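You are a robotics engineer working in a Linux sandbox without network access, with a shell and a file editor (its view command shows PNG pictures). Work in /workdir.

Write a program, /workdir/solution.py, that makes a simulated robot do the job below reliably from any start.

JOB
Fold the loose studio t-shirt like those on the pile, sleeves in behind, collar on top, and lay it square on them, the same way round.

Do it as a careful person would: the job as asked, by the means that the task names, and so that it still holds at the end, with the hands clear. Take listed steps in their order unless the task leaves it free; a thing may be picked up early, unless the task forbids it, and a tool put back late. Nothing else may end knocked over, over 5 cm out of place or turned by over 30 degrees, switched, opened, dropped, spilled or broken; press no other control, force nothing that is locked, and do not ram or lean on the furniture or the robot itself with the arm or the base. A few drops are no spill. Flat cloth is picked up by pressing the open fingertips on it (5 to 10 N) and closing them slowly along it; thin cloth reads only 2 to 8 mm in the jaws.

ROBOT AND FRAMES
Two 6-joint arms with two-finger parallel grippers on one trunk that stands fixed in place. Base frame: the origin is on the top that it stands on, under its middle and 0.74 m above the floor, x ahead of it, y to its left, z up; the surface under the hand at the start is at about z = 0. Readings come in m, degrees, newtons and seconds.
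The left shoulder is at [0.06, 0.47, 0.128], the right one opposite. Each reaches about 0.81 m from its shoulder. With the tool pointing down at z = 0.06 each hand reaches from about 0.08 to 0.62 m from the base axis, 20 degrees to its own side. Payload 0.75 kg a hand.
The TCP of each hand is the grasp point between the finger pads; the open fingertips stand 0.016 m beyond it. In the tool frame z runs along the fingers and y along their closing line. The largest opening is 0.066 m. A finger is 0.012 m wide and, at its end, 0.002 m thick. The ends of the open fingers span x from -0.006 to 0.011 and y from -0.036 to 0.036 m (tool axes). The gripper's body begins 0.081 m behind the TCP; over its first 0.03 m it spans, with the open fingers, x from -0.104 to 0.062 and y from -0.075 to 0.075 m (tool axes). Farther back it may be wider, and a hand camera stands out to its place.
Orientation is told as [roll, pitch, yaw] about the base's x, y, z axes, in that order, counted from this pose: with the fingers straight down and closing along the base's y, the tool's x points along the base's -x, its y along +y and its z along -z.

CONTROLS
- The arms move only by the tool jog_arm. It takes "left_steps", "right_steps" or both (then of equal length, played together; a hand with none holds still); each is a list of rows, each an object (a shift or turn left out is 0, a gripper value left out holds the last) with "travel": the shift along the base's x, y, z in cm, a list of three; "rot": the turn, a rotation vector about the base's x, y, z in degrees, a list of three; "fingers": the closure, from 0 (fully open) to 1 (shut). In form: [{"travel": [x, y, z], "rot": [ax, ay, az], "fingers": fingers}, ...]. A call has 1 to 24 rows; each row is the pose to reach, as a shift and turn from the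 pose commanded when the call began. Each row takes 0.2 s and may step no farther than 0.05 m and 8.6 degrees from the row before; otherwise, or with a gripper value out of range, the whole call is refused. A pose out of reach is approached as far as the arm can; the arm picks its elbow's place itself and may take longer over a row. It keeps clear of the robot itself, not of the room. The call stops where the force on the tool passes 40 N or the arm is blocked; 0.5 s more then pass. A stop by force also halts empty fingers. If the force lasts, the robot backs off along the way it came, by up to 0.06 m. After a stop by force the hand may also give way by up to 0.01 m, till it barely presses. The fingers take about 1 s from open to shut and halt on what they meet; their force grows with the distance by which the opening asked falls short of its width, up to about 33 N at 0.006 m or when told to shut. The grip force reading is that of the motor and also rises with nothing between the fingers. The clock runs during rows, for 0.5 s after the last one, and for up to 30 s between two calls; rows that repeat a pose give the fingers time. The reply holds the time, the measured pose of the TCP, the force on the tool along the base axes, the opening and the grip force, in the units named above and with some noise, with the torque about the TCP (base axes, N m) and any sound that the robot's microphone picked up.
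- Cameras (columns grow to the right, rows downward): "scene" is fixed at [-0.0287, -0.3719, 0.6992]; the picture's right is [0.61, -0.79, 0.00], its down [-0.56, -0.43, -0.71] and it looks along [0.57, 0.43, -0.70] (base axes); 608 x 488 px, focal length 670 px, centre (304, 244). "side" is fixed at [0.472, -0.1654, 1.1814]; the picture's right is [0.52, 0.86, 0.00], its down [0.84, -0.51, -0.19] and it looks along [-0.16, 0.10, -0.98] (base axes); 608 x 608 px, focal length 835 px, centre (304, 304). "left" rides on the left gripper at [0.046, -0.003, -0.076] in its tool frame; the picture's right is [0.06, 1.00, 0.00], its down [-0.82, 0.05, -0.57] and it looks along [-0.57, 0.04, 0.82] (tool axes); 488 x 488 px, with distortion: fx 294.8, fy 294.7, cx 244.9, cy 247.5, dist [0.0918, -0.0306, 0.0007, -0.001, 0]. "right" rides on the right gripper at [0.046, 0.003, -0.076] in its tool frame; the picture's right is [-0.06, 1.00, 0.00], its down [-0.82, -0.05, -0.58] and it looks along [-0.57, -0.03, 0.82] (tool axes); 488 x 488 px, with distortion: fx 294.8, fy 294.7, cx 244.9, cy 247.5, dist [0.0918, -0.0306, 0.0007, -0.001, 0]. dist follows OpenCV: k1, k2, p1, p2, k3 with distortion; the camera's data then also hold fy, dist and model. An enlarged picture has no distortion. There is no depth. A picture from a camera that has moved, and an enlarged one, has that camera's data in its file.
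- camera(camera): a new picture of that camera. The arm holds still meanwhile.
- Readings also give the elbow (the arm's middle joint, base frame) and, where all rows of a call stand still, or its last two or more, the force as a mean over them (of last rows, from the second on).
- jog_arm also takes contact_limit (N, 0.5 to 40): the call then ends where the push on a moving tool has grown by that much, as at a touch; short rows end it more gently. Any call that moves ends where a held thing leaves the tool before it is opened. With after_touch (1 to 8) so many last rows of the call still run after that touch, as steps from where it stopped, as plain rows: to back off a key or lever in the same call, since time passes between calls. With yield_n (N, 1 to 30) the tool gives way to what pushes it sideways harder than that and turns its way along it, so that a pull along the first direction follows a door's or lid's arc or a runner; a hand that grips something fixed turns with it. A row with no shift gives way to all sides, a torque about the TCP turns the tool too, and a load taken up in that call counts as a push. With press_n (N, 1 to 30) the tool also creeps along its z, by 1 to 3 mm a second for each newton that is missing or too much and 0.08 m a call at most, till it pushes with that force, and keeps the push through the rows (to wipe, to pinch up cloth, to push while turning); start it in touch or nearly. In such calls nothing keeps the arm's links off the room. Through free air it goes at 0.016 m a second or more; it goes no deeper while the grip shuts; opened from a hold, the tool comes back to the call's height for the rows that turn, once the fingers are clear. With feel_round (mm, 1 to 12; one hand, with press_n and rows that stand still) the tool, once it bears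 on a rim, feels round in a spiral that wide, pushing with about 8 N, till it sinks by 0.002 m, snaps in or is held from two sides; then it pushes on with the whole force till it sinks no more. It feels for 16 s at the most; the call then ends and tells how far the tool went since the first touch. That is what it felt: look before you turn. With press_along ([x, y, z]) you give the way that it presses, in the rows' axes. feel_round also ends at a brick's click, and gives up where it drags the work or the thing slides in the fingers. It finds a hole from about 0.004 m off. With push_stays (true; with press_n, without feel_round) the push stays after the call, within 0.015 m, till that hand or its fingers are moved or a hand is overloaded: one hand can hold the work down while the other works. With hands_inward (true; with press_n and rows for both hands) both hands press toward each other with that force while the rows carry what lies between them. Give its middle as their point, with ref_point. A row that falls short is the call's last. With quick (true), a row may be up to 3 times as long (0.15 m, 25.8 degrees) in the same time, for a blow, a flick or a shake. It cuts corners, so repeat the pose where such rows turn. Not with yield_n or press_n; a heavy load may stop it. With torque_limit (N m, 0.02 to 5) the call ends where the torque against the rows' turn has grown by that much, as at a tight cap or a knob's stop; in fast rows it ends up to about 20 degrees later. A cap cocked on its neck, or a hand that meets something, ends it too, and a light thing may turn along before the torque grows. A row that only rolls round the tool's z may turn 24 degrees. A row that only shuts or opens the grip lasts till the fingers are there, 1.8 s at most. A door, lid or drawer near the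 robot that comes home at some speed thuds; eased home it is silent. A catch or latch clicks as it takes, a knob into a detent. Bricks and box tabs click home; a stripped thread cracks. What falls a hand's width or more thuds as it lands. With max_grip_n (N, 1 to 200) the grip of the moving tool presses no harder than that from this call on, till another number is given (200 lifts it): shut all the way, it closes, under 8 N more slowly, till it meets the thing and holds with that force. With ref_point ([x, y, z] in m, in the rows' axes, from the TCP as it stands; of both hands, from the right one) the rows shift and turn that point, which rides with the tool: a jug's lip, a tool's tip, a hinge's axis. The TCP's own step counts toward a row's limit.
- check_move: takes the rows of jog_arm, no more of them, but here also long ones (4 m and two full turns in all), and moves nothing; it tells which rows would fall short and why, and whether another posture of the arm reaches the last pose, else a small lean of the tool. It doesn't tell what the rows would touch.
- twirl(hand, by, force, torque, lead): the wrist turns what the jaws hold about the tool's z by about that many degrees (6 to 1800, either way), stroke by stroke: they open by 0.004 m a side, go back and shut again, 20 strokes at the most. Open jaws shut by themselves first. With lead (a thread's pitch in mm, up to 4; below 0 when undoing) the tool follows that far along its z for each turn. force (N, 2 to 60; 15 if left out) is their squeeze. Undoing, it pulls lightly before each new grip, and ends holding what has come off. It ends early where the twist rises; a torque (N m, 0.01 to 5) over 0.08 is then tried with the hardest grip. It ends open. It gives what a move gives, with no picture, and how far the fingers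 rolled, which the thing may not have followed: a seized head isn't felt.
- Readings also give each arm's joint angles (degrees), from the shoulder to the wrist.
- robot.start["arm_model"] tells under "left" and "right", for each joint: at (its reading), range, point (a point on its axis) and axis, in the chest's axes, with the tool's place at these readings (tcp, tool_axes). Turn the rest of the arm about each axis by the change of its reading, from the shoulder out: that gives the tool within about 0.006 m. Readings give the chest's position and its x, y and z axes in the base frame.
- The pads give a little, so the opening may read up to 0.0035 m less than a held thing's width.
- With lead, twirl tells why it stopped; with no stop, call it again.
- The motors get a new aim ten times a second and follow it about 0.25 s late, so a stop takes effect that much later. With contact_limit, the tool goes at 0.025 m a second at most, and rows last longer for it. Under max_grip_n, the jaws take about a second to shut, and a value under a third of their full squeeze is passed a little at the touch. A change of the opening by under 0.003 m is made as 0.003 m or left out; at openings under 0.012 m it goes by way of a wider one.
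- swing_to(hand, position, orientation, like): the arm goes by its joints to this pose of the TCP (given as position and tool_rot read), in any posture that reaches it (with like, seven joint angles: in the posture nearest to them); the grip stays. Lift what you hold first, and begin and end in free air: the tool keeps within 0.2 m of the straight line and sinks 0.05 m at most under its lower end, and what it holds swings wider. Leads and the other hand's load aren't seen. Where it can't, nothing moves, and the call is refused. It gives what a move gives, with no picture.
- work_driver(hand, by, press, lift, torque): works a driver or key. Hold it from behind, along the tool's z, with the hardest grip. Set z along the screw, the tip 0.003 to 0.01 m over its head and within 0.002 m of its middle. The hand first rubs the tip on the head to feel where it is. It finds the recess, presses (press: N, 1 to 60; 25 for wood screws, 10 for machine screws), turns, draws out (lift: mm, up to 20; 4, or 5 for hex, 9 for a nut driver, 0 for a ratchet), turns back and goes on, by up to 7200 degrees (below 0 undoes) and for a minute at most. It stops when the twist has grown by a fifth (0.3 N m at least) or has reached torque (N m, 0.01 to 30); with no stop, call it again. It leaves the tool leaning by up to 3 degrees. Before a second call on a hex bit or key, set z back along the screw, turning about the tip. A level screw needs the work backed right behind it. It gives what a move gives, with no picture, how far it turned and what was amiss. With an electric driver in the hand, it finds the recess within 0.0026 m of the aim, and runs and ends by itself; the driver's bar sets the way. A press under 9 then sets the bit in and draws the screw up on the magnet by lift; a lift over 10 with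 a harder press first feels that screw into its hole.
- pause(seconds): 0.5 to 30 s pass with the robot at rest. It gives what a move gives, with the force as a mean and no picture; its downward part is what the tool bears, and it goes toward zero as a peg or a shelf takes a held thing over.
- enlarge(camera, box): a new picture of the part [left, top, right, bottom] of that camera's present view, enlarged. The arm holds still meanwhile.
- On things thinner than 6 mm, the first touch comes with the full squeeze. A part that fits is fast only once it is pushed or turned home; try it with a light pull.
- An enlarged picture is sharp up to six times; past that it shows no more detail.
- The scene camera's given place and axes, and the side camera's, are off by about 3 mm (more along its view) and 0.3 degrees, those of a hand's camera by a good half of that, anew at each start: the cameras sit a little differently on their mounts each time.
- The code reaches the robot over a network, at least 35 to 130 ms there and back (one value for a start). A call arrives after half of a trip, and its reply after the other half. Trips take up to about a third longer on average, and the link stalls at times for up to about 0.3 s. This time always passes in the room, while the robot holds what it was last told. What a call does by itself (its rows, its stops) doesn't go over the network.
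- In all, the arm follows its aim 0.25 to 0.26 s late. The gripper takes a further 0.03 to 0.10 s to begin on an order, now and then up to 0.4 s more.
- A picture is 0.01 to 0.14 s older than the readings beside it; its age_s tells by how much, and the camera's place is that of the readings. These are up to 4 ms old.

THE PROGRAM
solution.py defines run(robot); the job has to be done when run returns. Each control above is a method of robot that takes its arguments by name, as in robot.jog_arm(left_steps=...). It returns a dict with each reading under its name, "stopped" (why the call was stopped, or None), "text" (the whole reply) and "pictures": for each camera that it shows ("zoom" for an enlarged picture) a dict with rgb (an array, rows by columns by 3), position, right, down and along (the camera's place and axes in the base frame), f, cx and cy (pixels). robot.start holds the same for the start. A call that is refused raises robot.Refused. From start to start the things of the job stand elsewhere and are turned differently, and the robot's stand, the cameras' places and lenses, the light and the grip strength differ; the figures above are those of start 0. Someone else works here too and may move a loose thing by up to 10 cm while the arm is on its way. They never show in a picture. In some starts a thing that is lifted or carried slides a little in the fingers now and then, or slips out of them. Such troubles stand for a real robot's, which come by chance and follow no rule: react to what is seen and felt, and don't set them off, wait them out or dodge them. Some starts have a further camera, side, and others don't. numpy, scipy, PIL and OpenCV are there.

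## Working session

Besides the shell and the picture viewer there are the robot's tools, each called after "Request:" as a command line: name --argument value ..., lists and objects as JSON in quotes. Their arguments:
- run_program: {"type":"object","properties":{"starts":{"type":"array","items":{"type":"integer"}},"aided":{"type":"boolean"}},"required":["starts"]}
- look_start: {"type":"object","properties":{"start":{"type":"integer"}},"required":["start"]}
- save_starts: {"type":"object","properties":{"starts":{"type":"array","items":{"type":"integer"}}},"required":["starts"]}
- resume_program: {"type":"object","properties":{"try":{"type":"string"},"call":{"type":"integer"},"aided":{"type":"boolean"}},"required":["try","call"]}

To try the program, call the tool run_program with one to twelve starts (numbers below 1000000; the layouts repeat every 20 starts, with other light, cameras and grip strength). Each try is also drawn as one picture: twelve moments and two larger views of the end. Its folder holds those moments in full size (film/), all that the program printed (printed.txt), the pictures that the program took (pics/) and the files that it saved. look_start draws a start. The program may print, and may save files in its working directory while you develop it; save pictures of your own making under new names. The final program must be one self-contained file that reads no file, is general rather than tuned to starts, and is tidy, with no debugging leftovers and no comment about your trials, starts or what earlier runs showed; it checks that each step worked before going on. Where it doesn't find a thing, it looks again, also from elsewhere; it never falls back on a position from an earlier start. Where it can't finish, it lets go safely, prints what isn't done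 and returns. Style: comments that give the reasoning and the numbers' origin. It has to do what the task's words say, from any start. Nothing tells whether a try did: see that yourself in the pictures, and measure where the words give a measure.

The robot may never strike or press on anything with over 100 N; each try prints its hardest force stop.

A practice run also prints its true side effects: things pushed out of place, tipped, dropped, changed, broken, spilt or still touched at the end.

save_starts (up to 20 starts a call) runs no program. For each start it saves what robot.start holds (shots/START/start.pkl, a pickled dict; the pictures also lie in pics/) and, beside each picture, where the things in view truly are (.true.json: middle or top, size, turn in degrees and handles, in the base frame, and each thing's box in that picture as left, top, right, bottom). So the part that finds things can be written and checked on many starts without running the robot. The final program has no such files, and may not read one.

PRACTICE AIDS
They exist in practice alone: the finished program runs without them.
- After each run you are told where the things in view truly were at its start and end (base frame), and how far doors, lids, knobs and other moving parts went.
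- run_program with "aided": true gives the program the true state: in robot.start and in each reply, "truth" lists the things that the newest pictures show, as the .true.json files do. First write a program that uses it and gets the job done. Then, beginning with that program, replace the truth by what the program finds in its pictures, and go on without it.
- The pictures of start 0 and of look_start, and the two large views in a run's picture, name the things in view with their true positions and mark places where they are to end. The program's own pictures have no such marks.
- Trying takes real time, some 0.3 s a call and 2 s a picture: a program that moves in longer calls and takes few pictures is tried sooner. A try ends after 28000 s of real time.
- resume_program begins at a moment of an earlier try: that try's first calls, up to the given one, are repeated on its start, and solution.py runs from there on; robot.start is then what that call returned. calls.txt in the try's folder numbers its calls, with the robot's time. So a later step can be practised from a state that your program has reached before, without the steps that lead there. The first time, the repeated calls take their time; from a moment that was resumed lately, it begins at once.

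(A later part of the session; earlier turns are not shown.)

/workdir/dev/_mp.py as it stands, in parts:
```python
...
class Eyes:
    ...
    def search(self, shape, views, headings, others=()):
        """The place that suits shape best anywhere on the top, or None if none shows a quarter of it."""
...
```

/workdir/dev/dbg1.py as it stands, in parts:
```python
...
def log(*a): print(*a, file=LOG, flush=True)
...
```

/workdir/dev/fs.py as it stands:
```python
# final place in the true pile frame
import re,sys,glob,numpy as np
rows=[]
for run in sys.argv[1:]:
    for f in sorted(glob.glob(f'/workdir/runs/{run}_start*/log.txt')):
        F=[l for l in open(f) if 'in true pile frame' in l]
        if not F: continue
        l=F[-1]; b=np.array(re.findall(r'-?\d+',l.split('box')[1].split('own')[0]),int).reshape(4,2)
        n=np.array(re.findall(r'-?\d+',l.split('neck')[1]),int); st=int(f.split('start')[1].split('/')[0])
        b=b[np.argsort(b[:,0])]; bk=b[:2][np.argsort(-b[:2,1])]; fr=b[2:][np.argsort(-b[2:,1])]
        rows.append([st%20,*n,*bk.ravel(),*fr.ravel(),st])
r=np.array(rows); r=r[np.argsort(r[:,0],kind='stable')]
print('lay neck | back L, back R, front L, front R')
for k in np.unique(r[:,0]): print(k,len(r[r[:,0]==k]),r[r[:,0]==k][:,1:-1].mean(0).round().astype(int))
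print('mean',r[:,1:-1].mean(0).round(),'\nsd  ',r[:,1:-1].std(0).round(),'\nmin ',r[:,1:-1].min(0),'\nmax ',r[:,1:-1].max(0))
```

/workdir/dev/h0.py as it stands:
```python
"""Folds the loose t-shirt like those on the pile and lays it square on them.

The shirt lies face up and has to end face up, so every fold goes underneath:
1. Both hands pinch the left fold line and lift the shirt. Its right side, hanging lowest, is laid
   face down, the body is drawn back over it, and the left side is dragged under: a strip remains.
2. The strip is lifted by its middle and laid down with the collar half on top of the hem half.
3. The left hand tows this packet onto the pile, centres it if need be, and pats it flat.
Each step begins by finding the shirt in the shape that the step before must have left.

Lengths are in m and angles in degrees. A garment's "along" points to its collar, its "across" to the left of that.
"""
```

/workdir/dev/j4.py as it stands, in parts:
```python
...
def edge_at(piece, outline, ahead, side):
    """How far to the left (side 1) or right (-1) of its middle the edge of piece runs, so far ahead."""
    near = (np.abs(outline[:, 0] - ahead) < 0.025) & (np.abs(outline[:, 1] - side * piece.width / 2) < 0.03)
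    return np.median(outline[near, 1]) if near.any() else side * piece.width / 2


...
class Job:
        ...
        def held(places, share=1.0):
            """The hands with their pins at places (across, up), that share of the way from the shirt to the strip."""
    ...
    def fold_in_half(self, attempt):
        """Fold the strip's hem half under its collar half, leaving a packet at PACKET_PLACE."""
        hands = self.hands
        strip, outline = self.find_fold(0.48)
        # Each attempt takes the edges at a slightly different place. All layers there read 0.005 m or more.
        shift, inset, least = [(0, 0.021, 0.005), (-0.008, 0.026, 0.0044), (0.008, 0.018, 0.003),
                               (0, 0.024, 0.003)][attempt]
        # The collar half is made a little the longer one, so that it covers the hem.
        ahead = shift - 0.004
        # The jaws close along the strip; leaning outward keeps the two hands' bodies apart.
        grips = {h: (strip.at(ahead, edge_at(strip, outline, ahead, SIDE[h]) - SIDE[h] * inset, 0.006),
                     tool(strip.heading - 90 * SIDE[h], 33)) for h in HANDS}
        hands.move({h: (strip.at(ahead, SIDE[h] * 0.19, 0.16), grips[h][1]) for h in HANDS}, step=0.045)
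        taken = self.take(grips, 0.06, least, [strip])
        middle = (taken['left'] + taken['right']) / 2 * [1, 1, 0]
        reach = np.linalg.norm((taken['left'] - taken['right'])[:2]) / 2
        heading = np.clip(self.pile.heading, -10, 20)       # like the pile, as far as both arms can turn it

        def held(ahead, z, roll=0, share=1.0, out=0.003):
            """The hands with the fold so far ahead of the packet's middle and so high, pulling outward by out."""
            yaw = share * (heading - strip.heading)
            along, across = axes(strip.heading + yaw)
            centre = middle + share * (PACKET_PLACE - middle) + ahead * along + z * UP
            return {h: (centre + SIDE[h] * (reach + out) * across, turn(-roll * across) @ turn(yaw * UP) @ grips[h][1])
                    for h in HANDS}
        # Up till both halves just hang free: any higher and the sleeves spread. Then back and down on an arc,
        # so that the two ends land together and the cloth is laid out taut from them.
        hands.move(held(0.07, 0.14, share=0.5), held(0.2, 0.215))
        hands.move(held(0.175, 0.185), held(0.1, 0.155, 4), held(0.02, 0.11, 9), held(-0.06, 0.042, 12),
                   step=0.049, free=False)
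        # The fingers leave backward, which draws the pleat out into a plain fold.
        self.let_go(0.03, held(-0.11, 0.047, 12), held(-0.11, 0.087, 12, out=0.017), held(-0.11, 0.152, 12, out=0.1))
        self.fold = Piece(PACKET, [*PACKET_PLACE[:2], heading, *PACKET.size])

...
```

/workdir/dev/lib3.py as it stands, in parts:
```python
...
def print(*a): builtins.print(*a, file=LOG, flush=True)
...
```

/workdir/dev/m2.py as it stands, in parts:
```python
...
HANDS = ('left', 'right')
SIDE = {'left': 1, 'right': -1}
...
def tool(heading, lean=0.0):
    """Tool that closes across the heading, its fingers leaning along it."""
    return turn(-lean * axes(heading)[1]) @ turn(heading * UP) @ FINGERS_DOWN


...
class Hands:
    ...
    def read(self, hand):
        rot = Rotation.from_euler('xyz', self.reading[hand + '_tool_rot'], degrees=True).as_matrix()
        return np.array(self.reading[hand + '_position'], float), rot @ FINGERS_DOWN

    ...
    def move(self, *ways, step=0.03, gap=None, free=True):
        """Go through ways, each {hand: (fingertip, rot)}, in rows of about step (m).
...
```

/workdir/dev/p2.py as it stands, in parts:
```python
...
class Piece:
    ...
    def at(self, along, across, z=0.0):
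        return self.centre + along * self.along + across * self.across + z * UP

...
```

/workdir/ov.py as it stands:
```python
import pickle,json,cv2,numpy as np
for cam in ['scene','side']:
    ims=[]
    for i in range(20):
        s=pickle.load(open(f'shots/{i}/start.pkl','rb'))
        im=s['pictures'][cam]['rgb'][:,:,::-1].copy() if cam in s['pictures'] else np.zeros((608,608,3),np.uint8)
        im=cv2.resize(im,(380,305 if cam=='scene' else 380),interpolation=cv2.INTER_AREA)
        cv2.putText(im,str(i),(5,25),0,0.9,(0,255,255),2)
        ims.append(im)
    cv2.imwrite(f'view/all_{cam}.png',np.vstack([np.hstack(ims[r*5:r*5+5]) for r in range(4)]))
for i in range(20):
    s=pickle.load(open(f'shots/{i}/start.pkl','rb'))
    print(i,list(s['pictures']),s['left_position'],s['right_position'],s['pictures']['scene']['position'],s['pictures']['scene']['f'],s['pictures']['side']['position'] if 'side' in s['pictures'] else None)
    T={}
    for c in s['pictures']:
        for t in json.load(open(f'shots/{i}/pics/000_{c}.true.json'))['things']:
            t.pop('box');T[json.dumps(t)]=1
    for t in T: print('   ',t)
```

Request:
resume_program --try "040_start1621" --call 31 --aided true

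```text
start 1621: the program ran to its end; ended at 112 s after 46 calls; force stops 0; side effects: none; picture: runs/056_start1621/film.png
truly, at the start (base frame, m): blue studio t-shirt middle [0.427, -0.1, 0.002], its own corners (two of the hem, then the upper outer ends) [[0.212, 0.036, 0.002], [0.233, -0.264, 0.003], [0.544, -0.322, 0.003], [0.512, 0.137, 0.003]], the middle of its top edge [0.607, -0.087, 0.002], 100% lying open; folded blue t-shirt middle [0.249, 0.219, 0.03], turned -107.0 degrees; folded blue t-shirt middle [0.249, 0.21, 0.01], turned -110.0 degrees
truly, at the end (base frame, m): blue studio t-shirt middle [0.331, -0.045, 0.015], its own corners (two of the hem, then the upper outer ends) [[0.415, -0.009, 0.009], [0.382, -0.1, 0.003], [0.391, -0.035, 0.005], [0.371, -0.09, 0.017]], the middle of its top edge [0.444, -0.054, 0.002], 28% lying open; folded blue t-shirt middle [0.249, 0.219, 0.03], turned -107.0 degrees; folded blue t-shirt middle [0.249, 0.21, 0.01], turned -110.0 degrees
S 383 150
pinch 0.008 0.0044
S 366 148
pinch 0.0065 0.0065
P 206 166
```

```bash
cd /workdir/dev; python3 rs.py 040 1621 'dict(inr=0.012)'
```

```text
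call 31
```

Request:
resume_program --try "040_start1621" --call 31 --aided true

```text
start 1621: the program ran to its end; ended at 81 s after 29 calls; force stops 0; side effects: none; picture: runs/057_start1621/film.png
truly, at the start (base frame, m): blue studio t-shirt middle [0.427, -0.1, 0.002], its own corners (two of the hem, then the upper outer ends) [[0.212, 0.036, 0.002], [0.233, -0.264, 0.003], [0.544, -0.322, 0.003], [0.512, 0.137, 0.003]], the middle of its top edge [0.607, -0.087, 0.002], 100% lying open; folded blue t-shirt middle [0.249, 0.219, 0.03], turned -107.0 degrees; folded blue t-shirt middle [0.249, 0.21, 0.01], turned -110.0 degrees
truly, at the end (base frame, m): blue studio t-shirt middle [0.33, -0.053, 0.014], its own corners (two of the hem, then the upper outer ends) [[0.413, -0.042, 0.01], [0.394, -0.099, 0.011], [0.377, -0.032, 0.008], [0.373, -0.1, 0.022]], the middle of its top edge [0.432, -0.074, 0.003], 28% lying open; folded blue t-shirt middle [0.249, 0.219, 0.03], turned -107.0 degrees; folded blue t-shirt middle [0.249, 0.21, 0.01], turned -110.0 degrees
S 383 150
pinch 0.007 0.0066
P 199 169
```

```bash
cd /workdir/dev; python3 rr.py 54 57;  grep -h "PEEK top" ../runs/05[4-7]_*/log.txt
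```

```text
54 1621 P 199 167 0.0088 0.0066 top R,L 19 -51 | R,L 18 -39 hem 13 37 31 -51 neck -1 top 45 {'heading': 3}
55 1621 P 203 169 0.007 0.0082 top R,L 16 -56 | R,L 10 -53 hem 40 43 51 -45 neck 13 top 44 {'skew': 3}
56 1621 P 206 166 0.0065 0.0065 top R,L 12 -55 | R,L 11 -47 hem 36 49 54 -46 neck 9 top 43 {}
57 1621 P 199 169 0.007 0.0066 top R,L 16 -55 | R,L 30 -38 hem 26 28 32 -32 neck 0 top 44 {'inr': 0.012}
PEEK top z [215] neck [22  8 41] Rtip [ 1 27 86] Ltip [  7 -43  97] hemL [-17  28  44] hemR [-22 -30  44]
PEEK top z [211] neck [17 18 41] Rtip [ 6 34 83] Ltip [  7 -38 103] hemL [-16  19  51] hemR [-24 -32  53]
PEEK top z [210] neck [23 21 40] Rtip [ 8 33 80] Ltip [ 13 -34 101] hemL [-13  21  50] hemR [-23 -31  53]
PEEK top z [213] neck [25 10 43] Rtip [ 5 26 88] Ltip [ -2 -45 103] hemL [-22  13  46] hemR [-27 -33  49]
```

View /workdir/view/m.png

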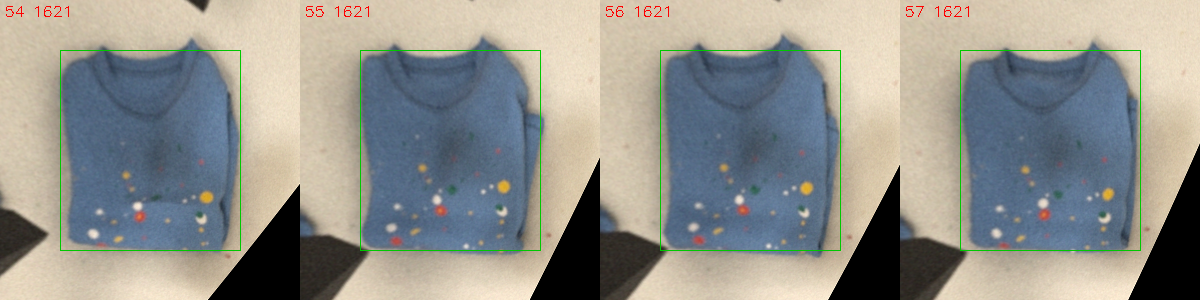

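```bash
cd /workdir/dev; python3 - <<'E'
s=open('j4.py').read()
old=s[s.index("        # The jaws close along the strip; leaning"):s.index("        hands.move({h: (strip.at(ahead, SIDE[h] * 0.19")]
s=s.replace(old,"""        # The right flap is the wider and the lowest layer; it is caught more surely farther from the edge.
        insets = {'left': inset, 'right': inset + 0.009}
        # The jaws close along the strip; leaning outward keeps the two hands' bodies apart.
        grips = {h: (strip.at(ahead, edge_at(strip, outline, ahead, SIDE[h]) - SIDE[h] * insets[h], 0.006),
                     tool(strip.heading - 90 * SIDE[h], 33)) for h in HANDS}
""")
s=s.replace("""        heading = np.clip(self.pile.heading, -10, 20)       # like the pile, as far as both arms can turn it
""","""        # Turned like the pile as far as both arms can, but never to the right, which would swing the right flap open.
        heading = np.clip(self.pile.heading, 0, 20)
""")
old=s[s.index("        # Up till both halves just hang free"):s.index("        hands.move(held(0.175, 0.185)")]
s=s.replace(old,"""        # Forward at a low slope first, so that the hem half closes on the sleeves before they can droop, and up
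        # till both halves just hang free. Then back and down on an arc, so that the two ends land together and
        # the cloth is laid out taut from them.
        hands.move(held(0.07, 0.085, share=0.3), held(0.16, 0.125, share=0.6), held(0.23, 0.17), held(0.2, 0.215))
""")
open('j6.py','w').write(s)
E
./mk.sh h0.py m2.py p2.py j6.py dbg1.py; OMP_NUM_THREADS=1 python3 fake2.py $(seq 0 19) 2>&1 | paste -sd' ' | cut -c1-900
```

```text
built
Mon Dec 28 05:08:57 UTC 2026
   drawn [-0.019  0.067] 17    0 close 20 0.053 [ 0.239 -0.011  0.202] [ 0.489 -0.071  0.245] 0 122 1 101 2 108 3 101 4 101 5 102    6 trunk left 0 [0.06  0.148 0.271] 6 109    drawn [-0.019  0.067] 7 7 120 8 106    drawn [-0.012  0.038] 11 9 122    drawn [-0.012  0.038] 9 10 123    drawn [-0.013  0.038] 4 11 121    drawn [-0.011  0.054] 6 12 120    drawn [-0.011  0.038] 2 13 122 14 102 15 106 16 105 17 104    drawn [-0.015  0.037] 4 18 119    drawn [-0.014  0.038] 5 19 119
```

Request:
run_program --starts '[1700,1701,1702,1703,1708,1712,1713,1715,1716,1717,1721,1722]' --aided true

```text
start 1700: the program ran to its end; ended at 156 s after 102 calls; force stops 0; side effects: none; picture: runs/058_start1700/film.png
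truly, at the start (base frame, m): blue studio t-shirt middle [0.431, -0.164, 0.002], its own corners (two of the hem, then the upper outer ends) [[0.192, -0.079, 0.002], [0.279, -0.367, 0.002], [0.595, -0.355, 0.003], [0.462, 0.086, 0.003]], the middle of its top edge [0.604, -0.112, 0.002], 100% lying open; folded blue t-shirt middle [0.231, 0.238, 0.03], turned -111.0 degrees; folded blue t-shirt middle [0.231, 0.229, 0.01], turned -114.0 degrees
truly, at the end (base frame, m): blue studio t-shirt middle [0.225, 0.24, 0.054], its own corners (two of the hem, then the upper outer ends) [[0.299, 0.267, 0.042], [0.288, 0.189, 0.046], [0.294, 0.249, 0.048], [0.274, 0.181, 0.058]], the middle of its top edge [0.319, 0.198, 0.045], 26% lying open; folded blue t-shirt middle [0.231, 0.238, 0.03], turned -111.0 degrees; folded blue t-shirt middle [0.231, 0.229, 0.01], turned -114.0 degrees
pinch 0.0026 0.0044
pinch 0.0034 0.0034
S 385 144
pinch 0.006 0.0068
P 206 163
pinch 0.0094
seen [-96 105  92 -86]
seen [-96 106  92 -87]

start 1701: the program ran to its end; ended at 117 s after 81 calls; force stops 0; side effects: none; picture: runs/058_start1701/film.png
truly, at the start (base frame, m): blue studio t-shirt middle [0.427, -0.1, 0.002], its own corners (two of the hem, then the upper outer ends) [[0.212, 0.036, 0.002], [0.233, -0.264, 0.003], [0.544, -0.322, 0.003], [0.512, 0.137, 0.003]], the middle of its top edge [0.607, -0.087, 0.002], 100% lying open; folded blue t-shirt middle [0.249, 0.219, 0.03], turned -107.0 degrees; folded blue t-shirt middle [0.249, 0.21, 0.01], turned -110.0 degrees
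truly, at the end (base frame, m): blue studio t-shirt middle [0.243, 0.231, 0.054], its own corners (two of the hem, then the upper outer ends) [[0.333, 0.246, 0.043], [0.321, 0.183, 0.049], [0.29, 0.263, 0.055], [0.278, 0.172, 0.069]], the middle of its top edge [0.34, 0.208, 0.045], 27% lying open; folded blue t-shirt middle [0.249, 0.219, 0.03], turned -107.0 degrees; folded blue t-shirt middle [0.249, 0.21, 0.01], turned -110.0 degrees
pinch 0.0039 0.0039
S 387 151
pinch 0.0067 0.0067
P 202 165
pinch 0.0087
seen [-91 109  98 -93]
seen [-92 107  99 -93]

start 1702: the program ran to its end; ended at 125 s after 81 calls; force stops 0; side effects: none; picture: runs/058_start1702/film.png
truly, at the start (base frame, m): blue studio t-shirt middle [0.302, -0.11, 0.002], its own corners (two of the hem, then the upper outer ends) [[0.106, 0.053, 0.002], [0.088, -0.248, 0.002], [0.388, -0.346, 0.003], [0.417, 0.113, 0.003]], the middle of its top edge [0.482, -0.121, 0.002], 100% lying open; folded blue t-shirt middle [0.308, 0.332, 0.03], turned -111.0 degrees; folded blue t-shirt middle [0.307, 0.323, 0.01], turned -113.0 degrees
truly, at the end (base frame, m): blue studio t-shirt middle [0.295, 0.326, 0.054], its own corners (two of the hem, then the upper outer ends) [[0.384, 0.356, 0.042], [0.352, 0.267, 0.05], [0.359, 0.304, 0.047], [0.316, 0.27, 0.057]], the middle of its top edge [0.39, 0.303, 0.042], 28% lying open; folded blue t-shirt middle [0.308, 0.332, 0.03], turned -111.0 degrees; folded blue t-shirt middle [0.307, 0.323, 0.01], turned -113.0 degrees
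pinch 0.004 0.0043
S 380 152
pinch 0.007 0.0065
P 191 171
pinch 0.0074
seen [ -90   96   95 -103]
seen [ -90   94   79 -102]

start 1703: the program ran to its end; ended at 112 s after 79 calls; force stops 0; side effects: none; picture: runs/058_start1703/film.png
truly, at the start (base frame, m): blue studio t-shirt middle [0.431, -0.099, 0.002], its own corners (two of the hem, then the upper outer ends) [[0.215, 0.037, 0.002], [0.237, -0.264, 0.002], [0.548, -0.321, 0.003], [0.515, 0.138, 0.003]], the middle of its top edge [0.61, -0.085, 0.002], 100% lying open; folded blue t-shirt middle [0.255, 0.233, 0.03], turned -102.0 degrees; folded blue t-shirt middle [0.257, 0.225, 0.01], turned -104.0 degrees
truly, at the end (base frame, m): blue studio t-shirt middle [0.246, 0.233, 0.053], its own corners (two of the hem, then the upper outer ends) [[0.336, 0.277, 0.049], [0.327, 0.205, 0.047], [0.316, 0.249, 0.047], [0.287, 0.175, 0.055]], the middle of its top edge [0.34, 0.218, 0.043], 28% lying open; folded blue t-shirt middle [0.255, 0.233, 0.03], turned -102.0 degrees; folded blue t-shirt middle [0.257, 0.225, 0.01], turned -104.0 degrees
pinch 0.0047 0.004
S 382 146
pinch 0.0077 0.0065
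P 195 178
pinch 0.0087
seen [-94  83  89 -94]
seen [-95  80  90 -92]

start 1708: the program ran to its end; ended at 118 s after 81 calls; force stops 0; side effects: none; picture: runs/058_start1708/film.png
truly, at the start (base frame, m): blue studio t-shirt middle [0.369, -0.095, 0.002], its own corners (two of the hem, then the upper outer ends) [[0.148, 0.03, 0.002], [0.183, -0.269, 0.002], [0.496, -0.312, 0.003], [0.442, 0.145, 0.003]], the middle of its top edge [0.548, -0.074, 0.002], 100% lying open; folded blue t-shirt middle [0.274, 0.321, 0.03], turned -95.0 degrees; folded blue t-shirt middle [0.279, 0.314, 0.01], turned -97.0 degrees
truly, at the end (base frame, m): blue studio t-shirt middle [0.266, 0.323, 0.051], its own corners (two of the hem, then the upper outer ends) [[0.363, 0.375, 0.047], [0.348, 0.276, 0.048], [0.33, 0.325, 0.047], [0.3, 0.277, 0.055]], the middle of its top edge [0.364, 0.322, 0.042], 29% lying open; folded blue t-shirt middle [0.274, 0.321, 0.03], turned -95.0 degrees; folded blue t-shirt middle [0.279, 0.314, 0.01], turned -97.0 degrees
pinch 0.004 0.0044
S 389 151
pinch 0.0072 0.0064
P 190 181
pinch 0.0088
seen [ -96   78  102 -100]
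seen [ -96   79   95 -101]

start 1712: the program ran to its end; ended at 158 s after 100 calls; force stops 0; side effects: none; picture: runs/058_start1712/film.png
truly, at the start (base frame, m): blue studio t-shirt middle [0.37, -0.194, 0.002], its own corners (two of the hem, then the upper outer ends) [[0.149, -0.068, 0.002], [0.183, -0.368, 0.002], [0.496, -0.411, 0.003], [0.444, 0.046, 0.003]], the middle of its top edge [0.549, -0.174, 0.002], 100% lying open; folded blue t-shirt middle [0.264, 0.213, 0.03], turned -59.0 degrees; folded blue t-shirt middle [0.271, 0.21, 0.01], turned -62.0 degrees
truly, at the end (base frame, m): blue studio t-shirt middle [0.26, 0.199, 0.053], its own corners (two of the hem, then the upper outer ends) [[0.311, 0.291, 0.044], [0.351, 0.21, 0.046], [0.273, 0.256, 0.052], [0.323, 0.178, 0.061]], the middle of its top edge [0.342, 0.258, 0.042], 28% lying open; folded blue t-shirt middle [0.264, 0.213, 0.03], turned -59.0 degrees; folded blue t-shirt middle [0.271, 0.21, 0.01], turned -62.0 degrees
pinch 0.0035 0.0024
pinch 0.0038 0.0038
S 385 148
pinch 0.007 0.0066
P 195 163
NOTE 132.4 stopped in row 7 (left hand): the held thing left the tool; the commanded pose i []
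pinch 0.008
seen [-95  89  90 -92]
seen [-95  89  90 -91]

start 1713: the program ran to its end; ended at 149 s after 102 calls; force stops 0; side effects: none; picture: runs/058_start1713/film.png
truly, at the start (base frame, m): blue studio t-shirt middle [0.398, -0.153, 0.002], its own corners (two of the hem, then the upper outer ends) [[0.187, -0.01, 0.002], [0.199, -0.311, 0.002], [0.507, -0.379, 0.003], [0.49, 0.081, 0.003]], the middle of its top edge [0.578, -0.146, 0.002], 100% lying open; folded blue t-shirt middle [0.223, 0.242, 0.03], turned -113.0 degrees; folded blue t-shirt middle [0.222, 0.233, 0.01], turned -116.0 degrees
truly, at the end (base frame, m): blue studio t-shirt middle [0.211, 0.247, 0.053], its own corners (two of the hem, then the upper outer ends) [[0.296, 0.241, 0.049], [0.264, 0.18, 0.049], [0.276, 0.26, 0.058], [0.23, 0.187, 0.064]], the middle of its top edge [0.304, 0.204, 0.042], 28% lying open; folded blue t-shirt middle [0.223, 0.242, 0.03], turned -113.0 degrees; folded blue t-shirt middle [0.222, 0.233, 0.01], turned -116.0 degrees
pinch 0.0022 0.0032
pinch 0.004 0.0041
S 383 150
pinch 0.0068 0.0068
P 197 167
NOTE 121.8 stopped in row 7 (left hand): the held thing left the tool; the commanded pose i []
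pinch 0.0079
seen [-90 100  80 -97]
seen [-90  94  82 -97]

start 1715: the program ran to its end; ended at 118 s after 81 calls; force stops 0; side effects: none; picture: runs/058_start1715/film.png
truly, at the start (base frame, m): blue studio t-shirt middle [0.349, -0.095, 0.002], its own corners (two of the hem, then the upper outer ends) [[0.143, 0.054, 0.002], [0.145, -0.247, 0.002], [0.452, -0.324, 0.003], [0.448, 0.136, 0.003]], the middle of its top edge [0.529, -0.093, 0.002], 100% lying open; folded blue t-shirt middle [0.355, 0.353, 0.03], turned -117.0 degrees; folded blue t-shirt middle [0.352, 0.344, 0.01], turned -119.0 degrees
truly, at the end (base frame, m): blue studio t-shirt middle [0.358, 0.357, 0.053], its own corners (two of the hem, then the upper outer ends) [[0.439, 0.345, 0.05], [0.416, 0.286, 0.046], [0.407, 0.383, 0.062], [0.413, 0.3, 0.051]], the middle of its top edge [0.44, 0.3, 0.04], 28% lying open; folded blue t-shirt middle [0.355, 0.353, 0.03], turned -117.0 degrees; folded blue t-shirt middle [0.352, 0.344, 0.01], turned -119.0 degrees
pinch 0.0046 0.0044
S 383 147
pinch 0.0057 0.0065
P 193 166
pinch 0.0103
seen [-94 101  95 -93]
seen [-95 101  88 -92]

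start 1716: the program ran to its end; ended at 124 s after 81 calls; force stops 0; side effects: none; picture: runs/058_start1716/film.png
truly, at the start (base frame, m): blue studio t-shirt middle [0.35, -0.132, 0.002], its own corners (two of the hem, then the upper outer ends) [[0.133, 0.002, 0.002], [0.158, -0.298, 0.002], [0.469, -0.353, 0.003], [0.432, 0.106, 0.003]], the middle of its top edge [0.529, -0.117, 0.002], 100% lying open; folded blue t-shirt middle [0.325, 0.286, 0.03], turned -68.0 degrees; folded blue t-shirt middle [0.332, 0.287, 0.01], turned -70.0 degrees
truly, at the end (base frame, m): blue studio t-shirt middle [0.312, 0.288, 0.052], its own corners (two of the hem, then the upper outer ends) [[0.383, 0.357, 0.045], [0.403, 0.272, 0.046], [0.327, 0.346, 0.05], [0.382, 0.272, 0.057]], the middle of its top edge [0.403, 0.322, 0.042], 29% lying open; folded blue t-shirt middle [0.325, 0.286, 0.03], turned -68.0 degrees; folded blue t-shirt middle [0.332, 0.287, 0.01], turned -70.0 degrees
pinch 0.0044 0.0043
S 384 148
pinch 0.0071 0.0082
P 186 164
pinch 0.0082
seen [-85  87  92 -85]
seen [-86  86  96 -85]

start 1717: the program ran to its end; ended at 116 s after 81 calls; force stops 0; side effects: none; picture: runs/058_start1717/film.png
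truly, at the start (base frame, m): blue studio t-shirt middle [0.423, -0.089, 0.002], its own corners (two of the hem, then the upper outer ends) [[0.201, 0.035, 0.002], [0.237, -0.263, 0.002], [0.551, -0.306, 0.003], [0.495, 0.151, 0.003]], the middle of its top edge [0.602, -0.068, 0.002], 100% lying open; folded blue t-shirt middle [0.307, 0.305, 0.03], turned -94.0 degrees; folded blue t-shirt middle [0.312, 0.298, 0.01], turned -96.0 degrees
truly, at the end (base frame, m): blue studio t-shirt middle [0.298, 0.312, 0.053], its own corners (two of the hem, then the upper outer ends) [[0.38, 0.365, 0.05], [0.377, 0.242, 0.051], [0.339, 0.335, 0.047], [0.34, 0.264, 0.066]], the middle of its top edge [0.401, 0.316, 0.042], 28% lying open; folded blue t-shirt middle [0.307, 0.305, 0.03], turned -94.0 degrees; folded blue t-shirt middle [0.312, 0.298, 0.01], turned -96.0 degrees
pinch 0.0036 0.0034
S 382 153
pinch 0.006 0.006
P 197 182
pinch 0.0086
seen [-87 102 101 -89]
seen [-89 103  96 -89]

start 1721: the program ran to its end; ended at 138 s after 81 calls; force stops 0; side effects: none; picture: runs/058_start1721/film.png
truly, at the start (base frame, m): blue studio t-shirt middle [0.427, -0.1, 0.002], its own corners (two of the hem, then the upper outer ends) [[0.212, 0.036, 0.002], [0.233, -0.264, 0.003], [0.544, -0.322, 0.003], [0.512, 0.137, 0.003]], the middle of its top edge [0.607, -0.087, 0.002], 100% lying open; folded blue t-shirt middle [0.249, 0.219, 0.03], turned -107.0 degrees; folded blue t-shirt middle [0.249, 0.21, 0.01], turned -110.0 degrees
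truly, at the end (base frame, m): blue studio t-shirt middle [0.245, 0.228, 0.053], its own corners (two of the hem, then the upper outer ends) [[0.326, 0.28, 0.042], [0.312, 0.185, 0.048], [0.291, 0.267, 0.06], [0.311, 0.187, 0.052]], the middle of its top edge [0.339, 0.193, 0.042], 28% lying open; folded blue t-shirt middle [0.249, 0.219, 0.03], turned -107.0 degrees; folded blue t-shirt middle [0.249, 0.21, 0.01], turned -110.0 degrees
pinch 0.0038 0.0038
S 381 148
pinch 0.0067 0.0064
P 191 169
pinch 0.0093
seen [-89  99  96 -95]
seen [-89  98  99 -94]

start 1722: the program ran to its end; ended at 124 s after 81 calls; force stops 0; side effects: none; picture: runs/058_start1722/film.png
truly, at the start (base frame, m): blue studio t-shirt middle [0.302, -0.11, 0.002], its own corners (two of the hem, then the upper outer ends) [[0.106, 0.053, 0.002], [0.088, -0.248, 0.002], [0.388, -0.346, 0.003], [0.417, 0.113, 0.003]], the middle of its top edge [0.482, -0.121, 0.002], 100% lying open; folded blue t-shirt middle [0.308, 0.332, 0.03], turned -111.0 degrees; folded blue t-shirt middle [0.307, 0.323, 0.01], turned -113.0 degrees
truly, at the end (base frame, m): blue studio t-shirt middle [0.298, 0.33, 0.053], its own corners (two of the hem, then the upper outer ends) [[0.397, 0.338, 0.048], [0.352, 0.243, 0.047], [0.352, 0.315, 0.046], [0.336, 0.285, 0.055]], the middle of its top edge [0.393, 0.294, 0.043], 30% lying open; folded blue t-shirt middle [0.308, 0.332, 0.03], turned -111.0 degrees; folded blue t-shirt middle [0.307, 0.323, 0.01], turned -113.0 degrees
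pinch 0.0043 0.0037
S 382 155
pinch 0.0071 0.0075
P 188 179
NOTE 94.5 stopped in row 6 (left hand): the held thing left the tool; the commanded pose i []
pinch 0.0085
seen [-91  92  90 -99]
seen [ -92   90   86 -103]
```

```bash
cd /workdir/dev; python3 ab.py 058; python3 fs.py 058 | tail -4; python3 sk.py 058 | head -3; python3 ov.py 058 $(ls ../runs | grep ^058 | sed 's/.*start//' | paste -sd,) 0.15 left:-1:P
```

```text
               neck  Rtip   R-n  Ltip   L-n  hemR  hemL     W     e    tz pRtip    pW
058      1700     3    80    76   -43   -46    15    32   144     4     8    37   163
058      1701    -1    68    69   -56   -55     0    36   151     4     9    40   165
058      1702     4    62    58   -55   -60     0    30   152     4    -1     5   171
058      1703     0    63    62   -55   -56    10    38   146     7     4    26   178
058      1708     3    65    62   -65   -68     6    41   151     4     7     5   181
058      1712     4    63    59   -57   -61     1    31   148     2    -2    37   163
058      1713     0    75    75   -46   -46    10    33   150     4    -1    36   167
058      1715    -3    74    77   -63   -59     0    35   147     8     6    62   166
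058      1716     6    68    62   -63   -69    -2    26   148     4    -2    52   164
058      1717    -4    52    56   -63   -58   -35    26   153    12    10    12   182
058      1721     0    74    75   -54   -53     4    31   148    10     9    62   169
058      1722     2    63    61   -48   -51    -1    30   155     7     0     9   179
058      mean     1    67    66   -56   -57     0    32   149     5     3    31   170 12
           sd   3.3   7.3   7.6   6.8   7.1  12.2   4.4   3.0   2.9   4.6  19.9   7.0
mean [ 91.   2. -91.  78. -97. -76.  77.  88.  80. -84.] 
sd   [ 4.  8.  3.  8.  4.  8.  7.  9. 15. 18.] 
min  [  86   -9  -96   60 -105  -89   67   74   59 -105] 
max  [100  18 -86  91 -91 -61  87 104 115 -50]
  run    st delta    ly    ry    lz    rz    wl    wr   hdS   hdP sSkew sNeck  sHem pSkew pNeck pHemL pHemR   mis  dmis 12
   58  1711    -0    -3     2     4     3     7     7    -2     3    -1    -0     4     6    -2    46   -34     8     4
  0.0   7.5   2.1   1.4   1.6   1.4   2.6   0.6   0.6   1.1   7.2   4.2   3.7   2.8   9.6   7.9  13.0  15.3  13.2  14.5
numpy/lib/_function_base_impl.py:3065: RuntimeWarning: invalid value encountered in divide
  c /= stddev[:, None]
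numpy/lib/_function_base_impl.py:3066: RuntimeWarning: invalid value encountered in divide
  c /= stddev[None, :]
```

View /workdir/view/m.png

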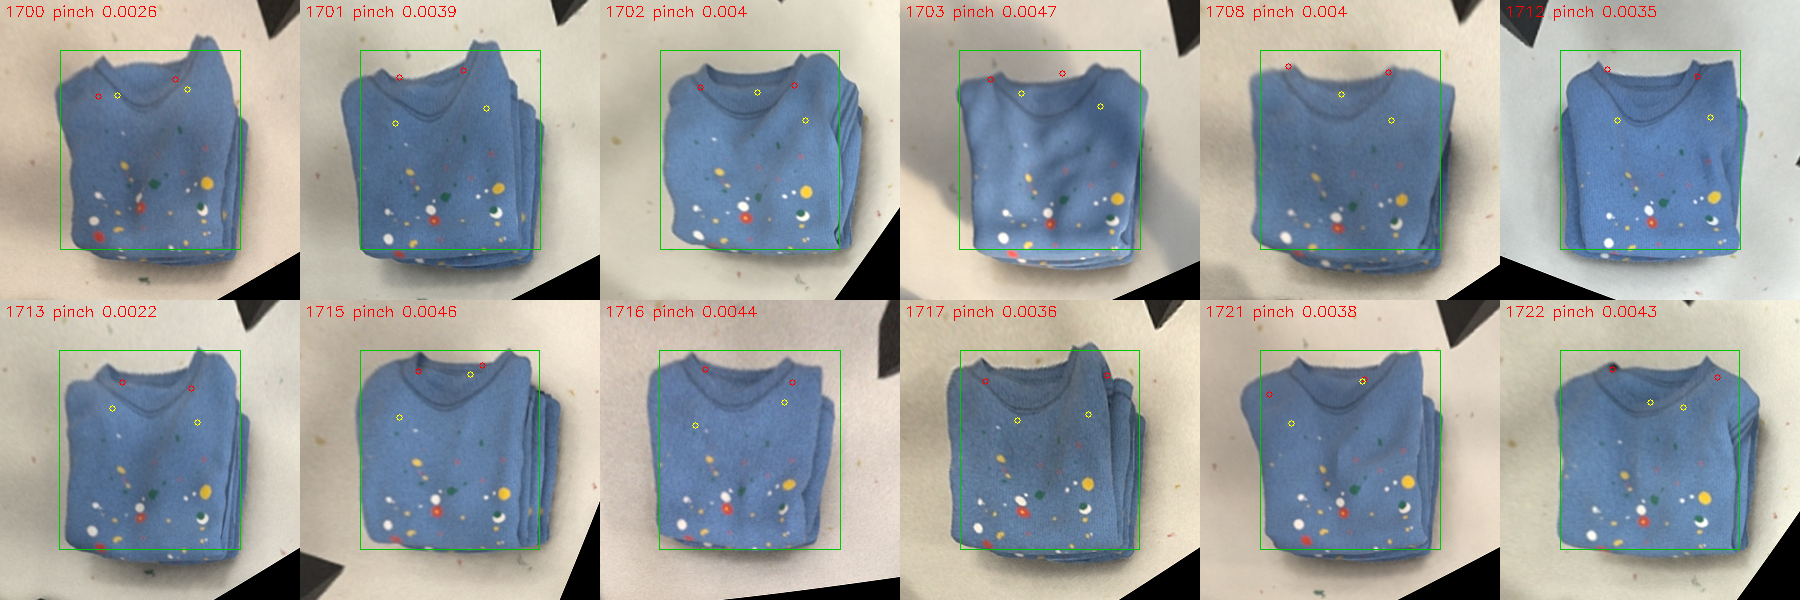

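```bash
cd /workdir/dev; cat > gl.py <<'E'
import re,sys,glob,numpy as np
ints=lambda s:np.array(re.findall(r'-?\d+',s),int)
rows=[]
for run in sys.argv[1:]:
  R=[]
  for f in sorted(glob.glob(f'/workdir/runs/{run}_start*/log.txt')):
    L=open(f).read().split('\n'); st=int(f.split('start')[1].split('/')[0])
    try:
        iS=[i for i,l in enumerate(L) if l.startswith('S ')][0]; iP=[i for i,l in enumerate(L) if l.startswith('P ')][0]
        ish=[i for i,l in enumerate(L[:iS]) if l.startswith('shirt')]; ip=[i for i,l in enumerate(L[:iS]) if l.startswith('pinch')][-1]
    except IndexError: continue
    g=[l for l in L[:ip] if l.startswith('grip')][-1]; gs,gl=map(float,g.split(']')[1].split())
    m=re.match(r'\s*\((-?\d+) (-?\d+)\) (-?[\d.]+)',L[iS+1]); x,y,hd=map(float,m.groups())
    s=ints(L[iS+1].split('own')[1]).reshape(-1,2); t=np.radians(hd); Y=y+75+s[:,0]*np.sin(t)+s[:,1]*np.cos(t)
    p=ints(L[iP+1].split('own')[1]); tips=ints(L[ip+1]); PL=L[iP].split()
    R.append([st%20,gs,gl,tips[5],Y[4],Y[2],Y[2]-Y[4],Y[3]-Y[4],s[4,0]-s[2,0],int(L[iS].split()[2]),p[5]-p[9],int(PL[1])/2-p[8],int(PL[2])])
  R=np.array(R,float); print(run,R[:,4:].mean(0).round()); R[:,4:]-=R[:,4:].mean(0); rows+=list(R)
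A=np.array(rows); print('lay  n slant lean  tz neck  Rtip  R-n  L-n  tipx  W  pRtip horn pW')
for k in sorted(set(A[:,0]),key=lambda k:tuple(A[A[:,0]==k][:,[2,1]].mean(0))):
    m=A[:,0]==k; print('%2d %3d'%(k,m.sum()),*['%5.0f'%a for a in A[m,1:].mean(0)])
for c in (6,10,11):
  for cols in ([2],[3],[2,3]):
    X=np.c_[A[:,cols],np.ones(len(A))]; b=np.linalg.lstsq(X,A[:,c],rcond=None)[0]; print(c,cols,b.round(2),'sd %.1f -> %.1f'%(A[:,c].std(),(A[:,c]-X@b).std()))
E
python3 gl.py 026 027 028 031 033 036 037 040 058
```

```text
026 [  5.  75.  70. -55.  84. 146.  26.   2. 164.]
027 [  9.  73.  64. -64.  86. 151.  19.   1. 172.]
028 [  7.  68.  60. -59.  87. 149.  22.  -1. 170.]
031 [ 12.  68.  57. -62.  89. 154.   7.   2. 173.]
033 [  3.  73.  71. -53.  88. 149.  31.   4. 167.]
036 [  5.  70.  66. -60.  92. 152.  26.   4. 169.]
037 [  5.  66.  61. -57.  92. 152.   8.   2. 178.]
040 [  2.  67.  66. -56.  90. 150.  20.   3. 174.]
058 [  1.  68.  66. -57.  89. 149.  32.   2. 171.]
lay  n slant lean  tz neck  Rtip  R-n  L-n  tipx  W  pRtip horn pW
 2  12     0     8    -0     2    -6    -9    -2     2     4   -26    -4     7
 6  10     0    16    -1     2     2    -0    -1     4     2     4    -3    -1
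12   9     0    16    -1     1     0    -1    -2    -0     1     4    -2    -0
16   4     0    16     0     2    -2    -4    -3    -0     1    11     3    -3
 4   2     0    20     2    -2    -1     1    -3    -1    -0    26     1    -4
15   3     0    24     6    -0     6     6    -5     6    -0     2    -1    -1
 7   3     0    25     3     6     2    -3    -7    -6    -2     3    -2     1
 8   6     0    28     6    -0    -5    -5    -3    -3     2   -18    -3     6
13   9     0    29     5     1     4     4     2     1    -2    -9     2     0
10   3     5    31     3    -1     2     3     1    -0    -3    14     0    -7
11   3     8    31     8    -1     1     2    -4    -0    -0     7     5     3
 9   8     7    32     3    -3     2     5     3    -1    -3    16     3    -6
14   4    12    32     8    -2     4     6     3    -1    -3    15     4    -4
19   3    13    32     4     0   -10   -10     3     1    -2    -4    -2     0
 0   6    15    32    11     1     8     7     8     0    -6    -4     4    -7
 1   7    26    32     7    -3    -3     0     3     3     2    -9    -3     5
18   3    28    32     6    -1     0     2     1    -0    -2    10     1     1
 3   4    30    32     4    -2    -1     2     0    -7    -3     9     3     2
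17   3    30    32     9    -4    -5    -1    -2    -2     2     8     3     2
 5   5    28    33     5    -2     2     4    -1    -3     3    15     4    -6
6 [2] [ 0.35 -8.56] sd 9.9 -> 9.5
6 [3] [ 0.57 -2.07] sd 9.9 -> 9.6
6 [2, 3] [ 0.3   0.13 -7.93] sd 9.9 -> 9.4
10 [2] [  0.68 -16.87] sd 23.3 -> 22.5
10 [3] [ 0.35 -1.27] sd 23.3 -> 23.3
10 [2, 3] [  1.11  -1.24 -22.8 ] sd 23.3 -> 22.2
11 [2] [ 0.24 -5.97] sd 4.9 -> 4.4
11 [3] [ 0.47 -1.72] sd 4.9 -> 4.4
11 [2, 3] [ 0.16  0.24 -4.82] sd 4.9 -> 4.3
```

```bash
cd /workdir/dev; python3 gl.py 033 036 037 040 058 | tail -9; python3 gl.py 026 027 028 031 | tail -9; python3 ov.py 058 1700,1701,1717,1702,1722,1716 0.22 right:strip0:0.335,-0.075,0.005 right:packet0:0.335,-0.05,0.02
```

```text
6 [2] [ 0.3  -7.16] sd 9.0 -> 8.6
6 [3] [ 0.46 -1.81] sd 9.0 -> 8.8
6 [2, 3] [ 0.32 -0.08 -7.44] sd 9.0 -> 8.6
10 [2] [  0.6  -14.48] sd 23.2 -> 22.6
10 [3] [-0.23  0.89] sd 23.2 -> 23.2
10 [2, 3] [  1.43  -2.63 -24.29] sd 23.2 -> 21.4
11 [2] [ 0.15 -3.54] sd 4.6 -> 4.4
11 [3] [ 0.24 -0.93] sd 4.6 -> 4.5
11 [2, 3] [ 0.15 -0.02 -3.6 ] sd 4.6 -> 4.4
6 [2] [  0.42 -10.76] sd 10.9 -> 10.4
6 [3] [ 0.66 -2.21] sd 10.9 -> 10.5
6 [2, 3] [ 0.33  0.26 -9.1 ] sd 10.9 -> 10.3
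10 [2] [  0.81 -20.62] sd 23.4 -> 22.5
10 [3] [ 0.87 -2.89] sd 23.4 -> 23.1
10 [2, 3] [  0.93  -0.29 -22.53] sd 23.4 -> 22.4
11 [2] [ 0.38 -9.75] sd 5.2 -> 4.1
11 [3] [ 0.68 -2.28] sd 5.2 -> 4.1
11 [2, 3] [ 0.23  0.39 -7.22] sd 5.2 -> 3.9
```

View /workdir/view/m.png

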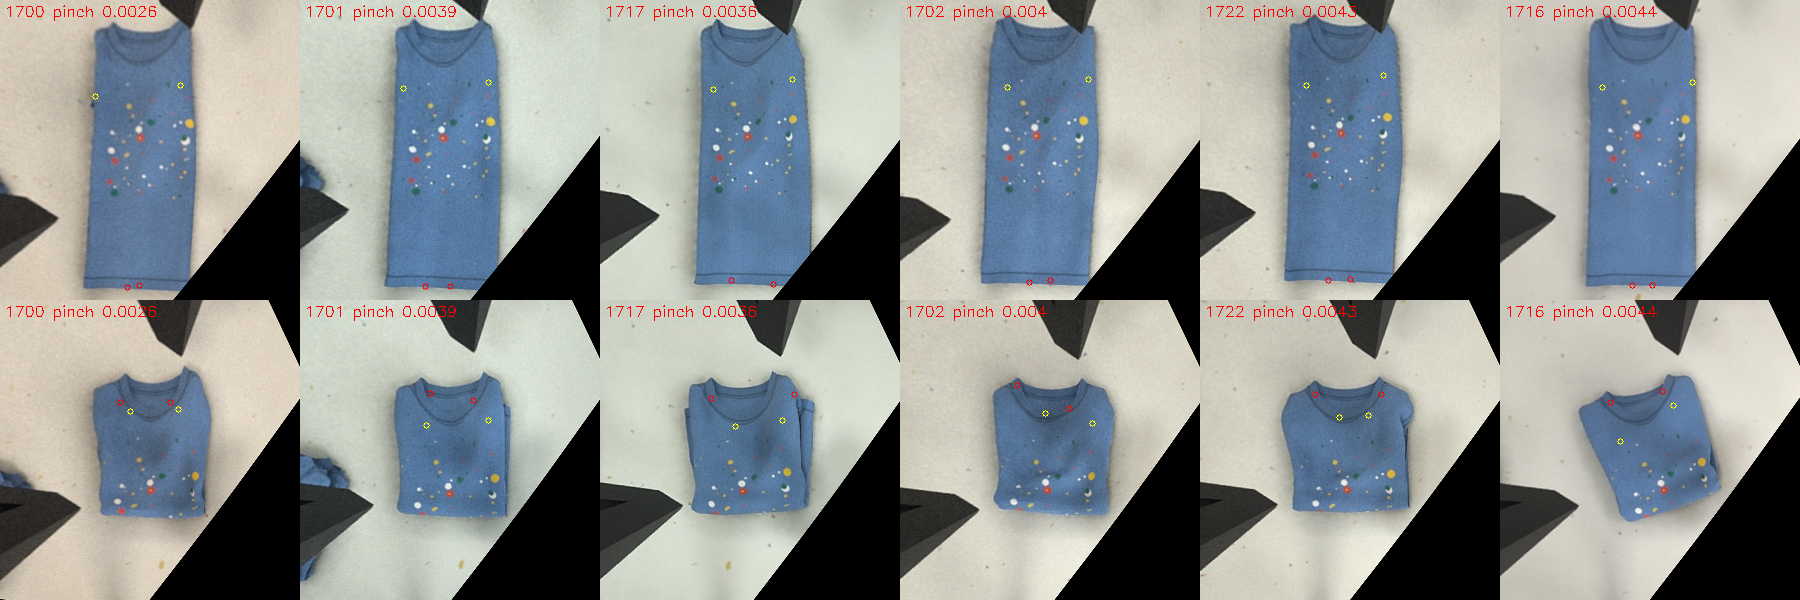

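```bash
cd /workdir/dev; cat > tw.py <<'E'
import re,sys,glob,numpy as np
ints=lambda s:np.array(re.findall(r'-?\d+',s),int)
A=[]
for run in sys.argv[1:]:
  for f in sorted(glob.glob(f'/workdir/runs/{run}_start*/log.txt')):
    L=open(f).read().split('\n'); st=int(f.split('start')[1].split('/')[0]); F=[l for l in L if 'in true pile frame' in l]
    if not F: continue
    iP=[i for i,l in enumerate(L) if l.startswith('P ')][0]; P=L[iP+1]; G=lambda l:list(map(float,re.search(r'\((-?\d+) (-?\d+)\) (-?[\d.]+)',l).groups()))
    px,py,ph=G(P); x,y,h=G([l for l in L if l.startswith('pile')][-1])
    def m(l):
        b=ints(l.split('box')[1].split('own')[0]).reshape(4,2); b=b[np.argsort(b[:,0])]; bk=b[:2][np.argsort(-b[:2,1])]; n=ints(l.split('neck')[1])
        return np.degrees(np.arctan2(n[1]-bk[:,1].mean(),n[0]-bk[:,0].mean())), np.degrees(np.arctan2(bk[1,0]-bk[0,0],bk[0,1]-bk[1,1])), n[1], n[0], bk[:,1].mean(), bk[:,0].mean()
    a,b=m(P),m(F[0]); d=np.degrees(np.arctan2(y-py,x-px))-h-90
    A.append([st%20,h-ph,d,np.hypot(x-px,y-py),b[0],b[0]-a[0],b[1],b[1]-a[1],*b[2:]])
A=np.array(A); print('lay n  turn  dir dist | axis d_axis back d_back necky neckx backy backx')
for k in sorted(set(A[:,0]),key=lambda k:A[A[:,0]==k,1].mean()): m=A[:,0]==k; print('%2d %2d'%(k,m.sum()),*['%6.1f'%a for a in A[m,1:].mean(0)])
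for c in (4,5,6,7,8,9,10):
    X=np.c_[A[:,1:3],np.ones(len(A))]; b=np.linalg.lstsq(X,A[:,c],rcond=None)[0]; print(c,b.round(2),'sd %.1f -> %.1f'%(A[:,c].std(),(A[:,c]-X@b).std()))
E
python3 tw.py 058 | head -12;  python3 tw.py 031 033 036 037 040 058 | tail -7
```

```text
lay n  turn  dir dist | axis d_axis back d_back necky neckx backy backx
15  1  -28.5   25.6  404.1   -3.4   -0.7   -5.4   -2.7  -10.0  101.0    1.0  -85.0
 0  1  -21.5   43.5  306.6   -1.4   -1.5   -0.8   -1.2   -9.0   97.0   -4.5  -93.0
13  1  -20.6   44.7  321.3   -1.4   -3.6   -4.7   -5.1   -4.0   88.0    0.5  -99.0
 2  2  -20.5   26.1  386.1    1.4   -2.7   -3.4   -2.3   -3.5   89.0   -7.8  -91.2
 1  2  -16.3   36.6  291.5    1.6    2.6   -0.6    2.6    7.5   91.0    2.5  -89.8
 3  1   -7.8   29.5  296.3    1.9   -3.3   -1.1   -7.1    3.0   85.0   -3.0  -91.5
 8  1   -7.5   15.7  386.6   -0.2    0.2   -6.6   -3.9   10.0   88.0   10.5  -91.0
17  1   -5.5   10.4  353.6    3.7    0.1   -2.4   -3.1   19.0   90.0    7.5  -85.5
16  1    2.5  -18.7  349.5   -2.4   -1.0   -7.2   -8.0    3.0   85.0   10.5  -92.0
12  1   12.4  -12.8  280.6    4.0    2.7   -2.4   -2.0   -1.0   89.0  -13.5  -92.0
4 [0.22 0.09 1.44] sd 2.5 -> 2.1
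4 [0.06 0.04 0.71] sd 4.2 -> 4.2
5 [-0.03 -0.02 -0.64] sd 2.9 -> 2.9
6 [ 0.02  0.06 -3.95] sd 3.4 -> 3.3
7 [-0.05  0.04 -3.42] sd 3.3 -> 3.1
8 [0.42 0.18 4.01] sd 10.5 -> 10.1
9 [-1.000e-01 -6.000e-02  9.157e+01] sd 7.2 -> 7.2
10 [0.25 0.05 1.93] sd 6.5 -> 6.3
```

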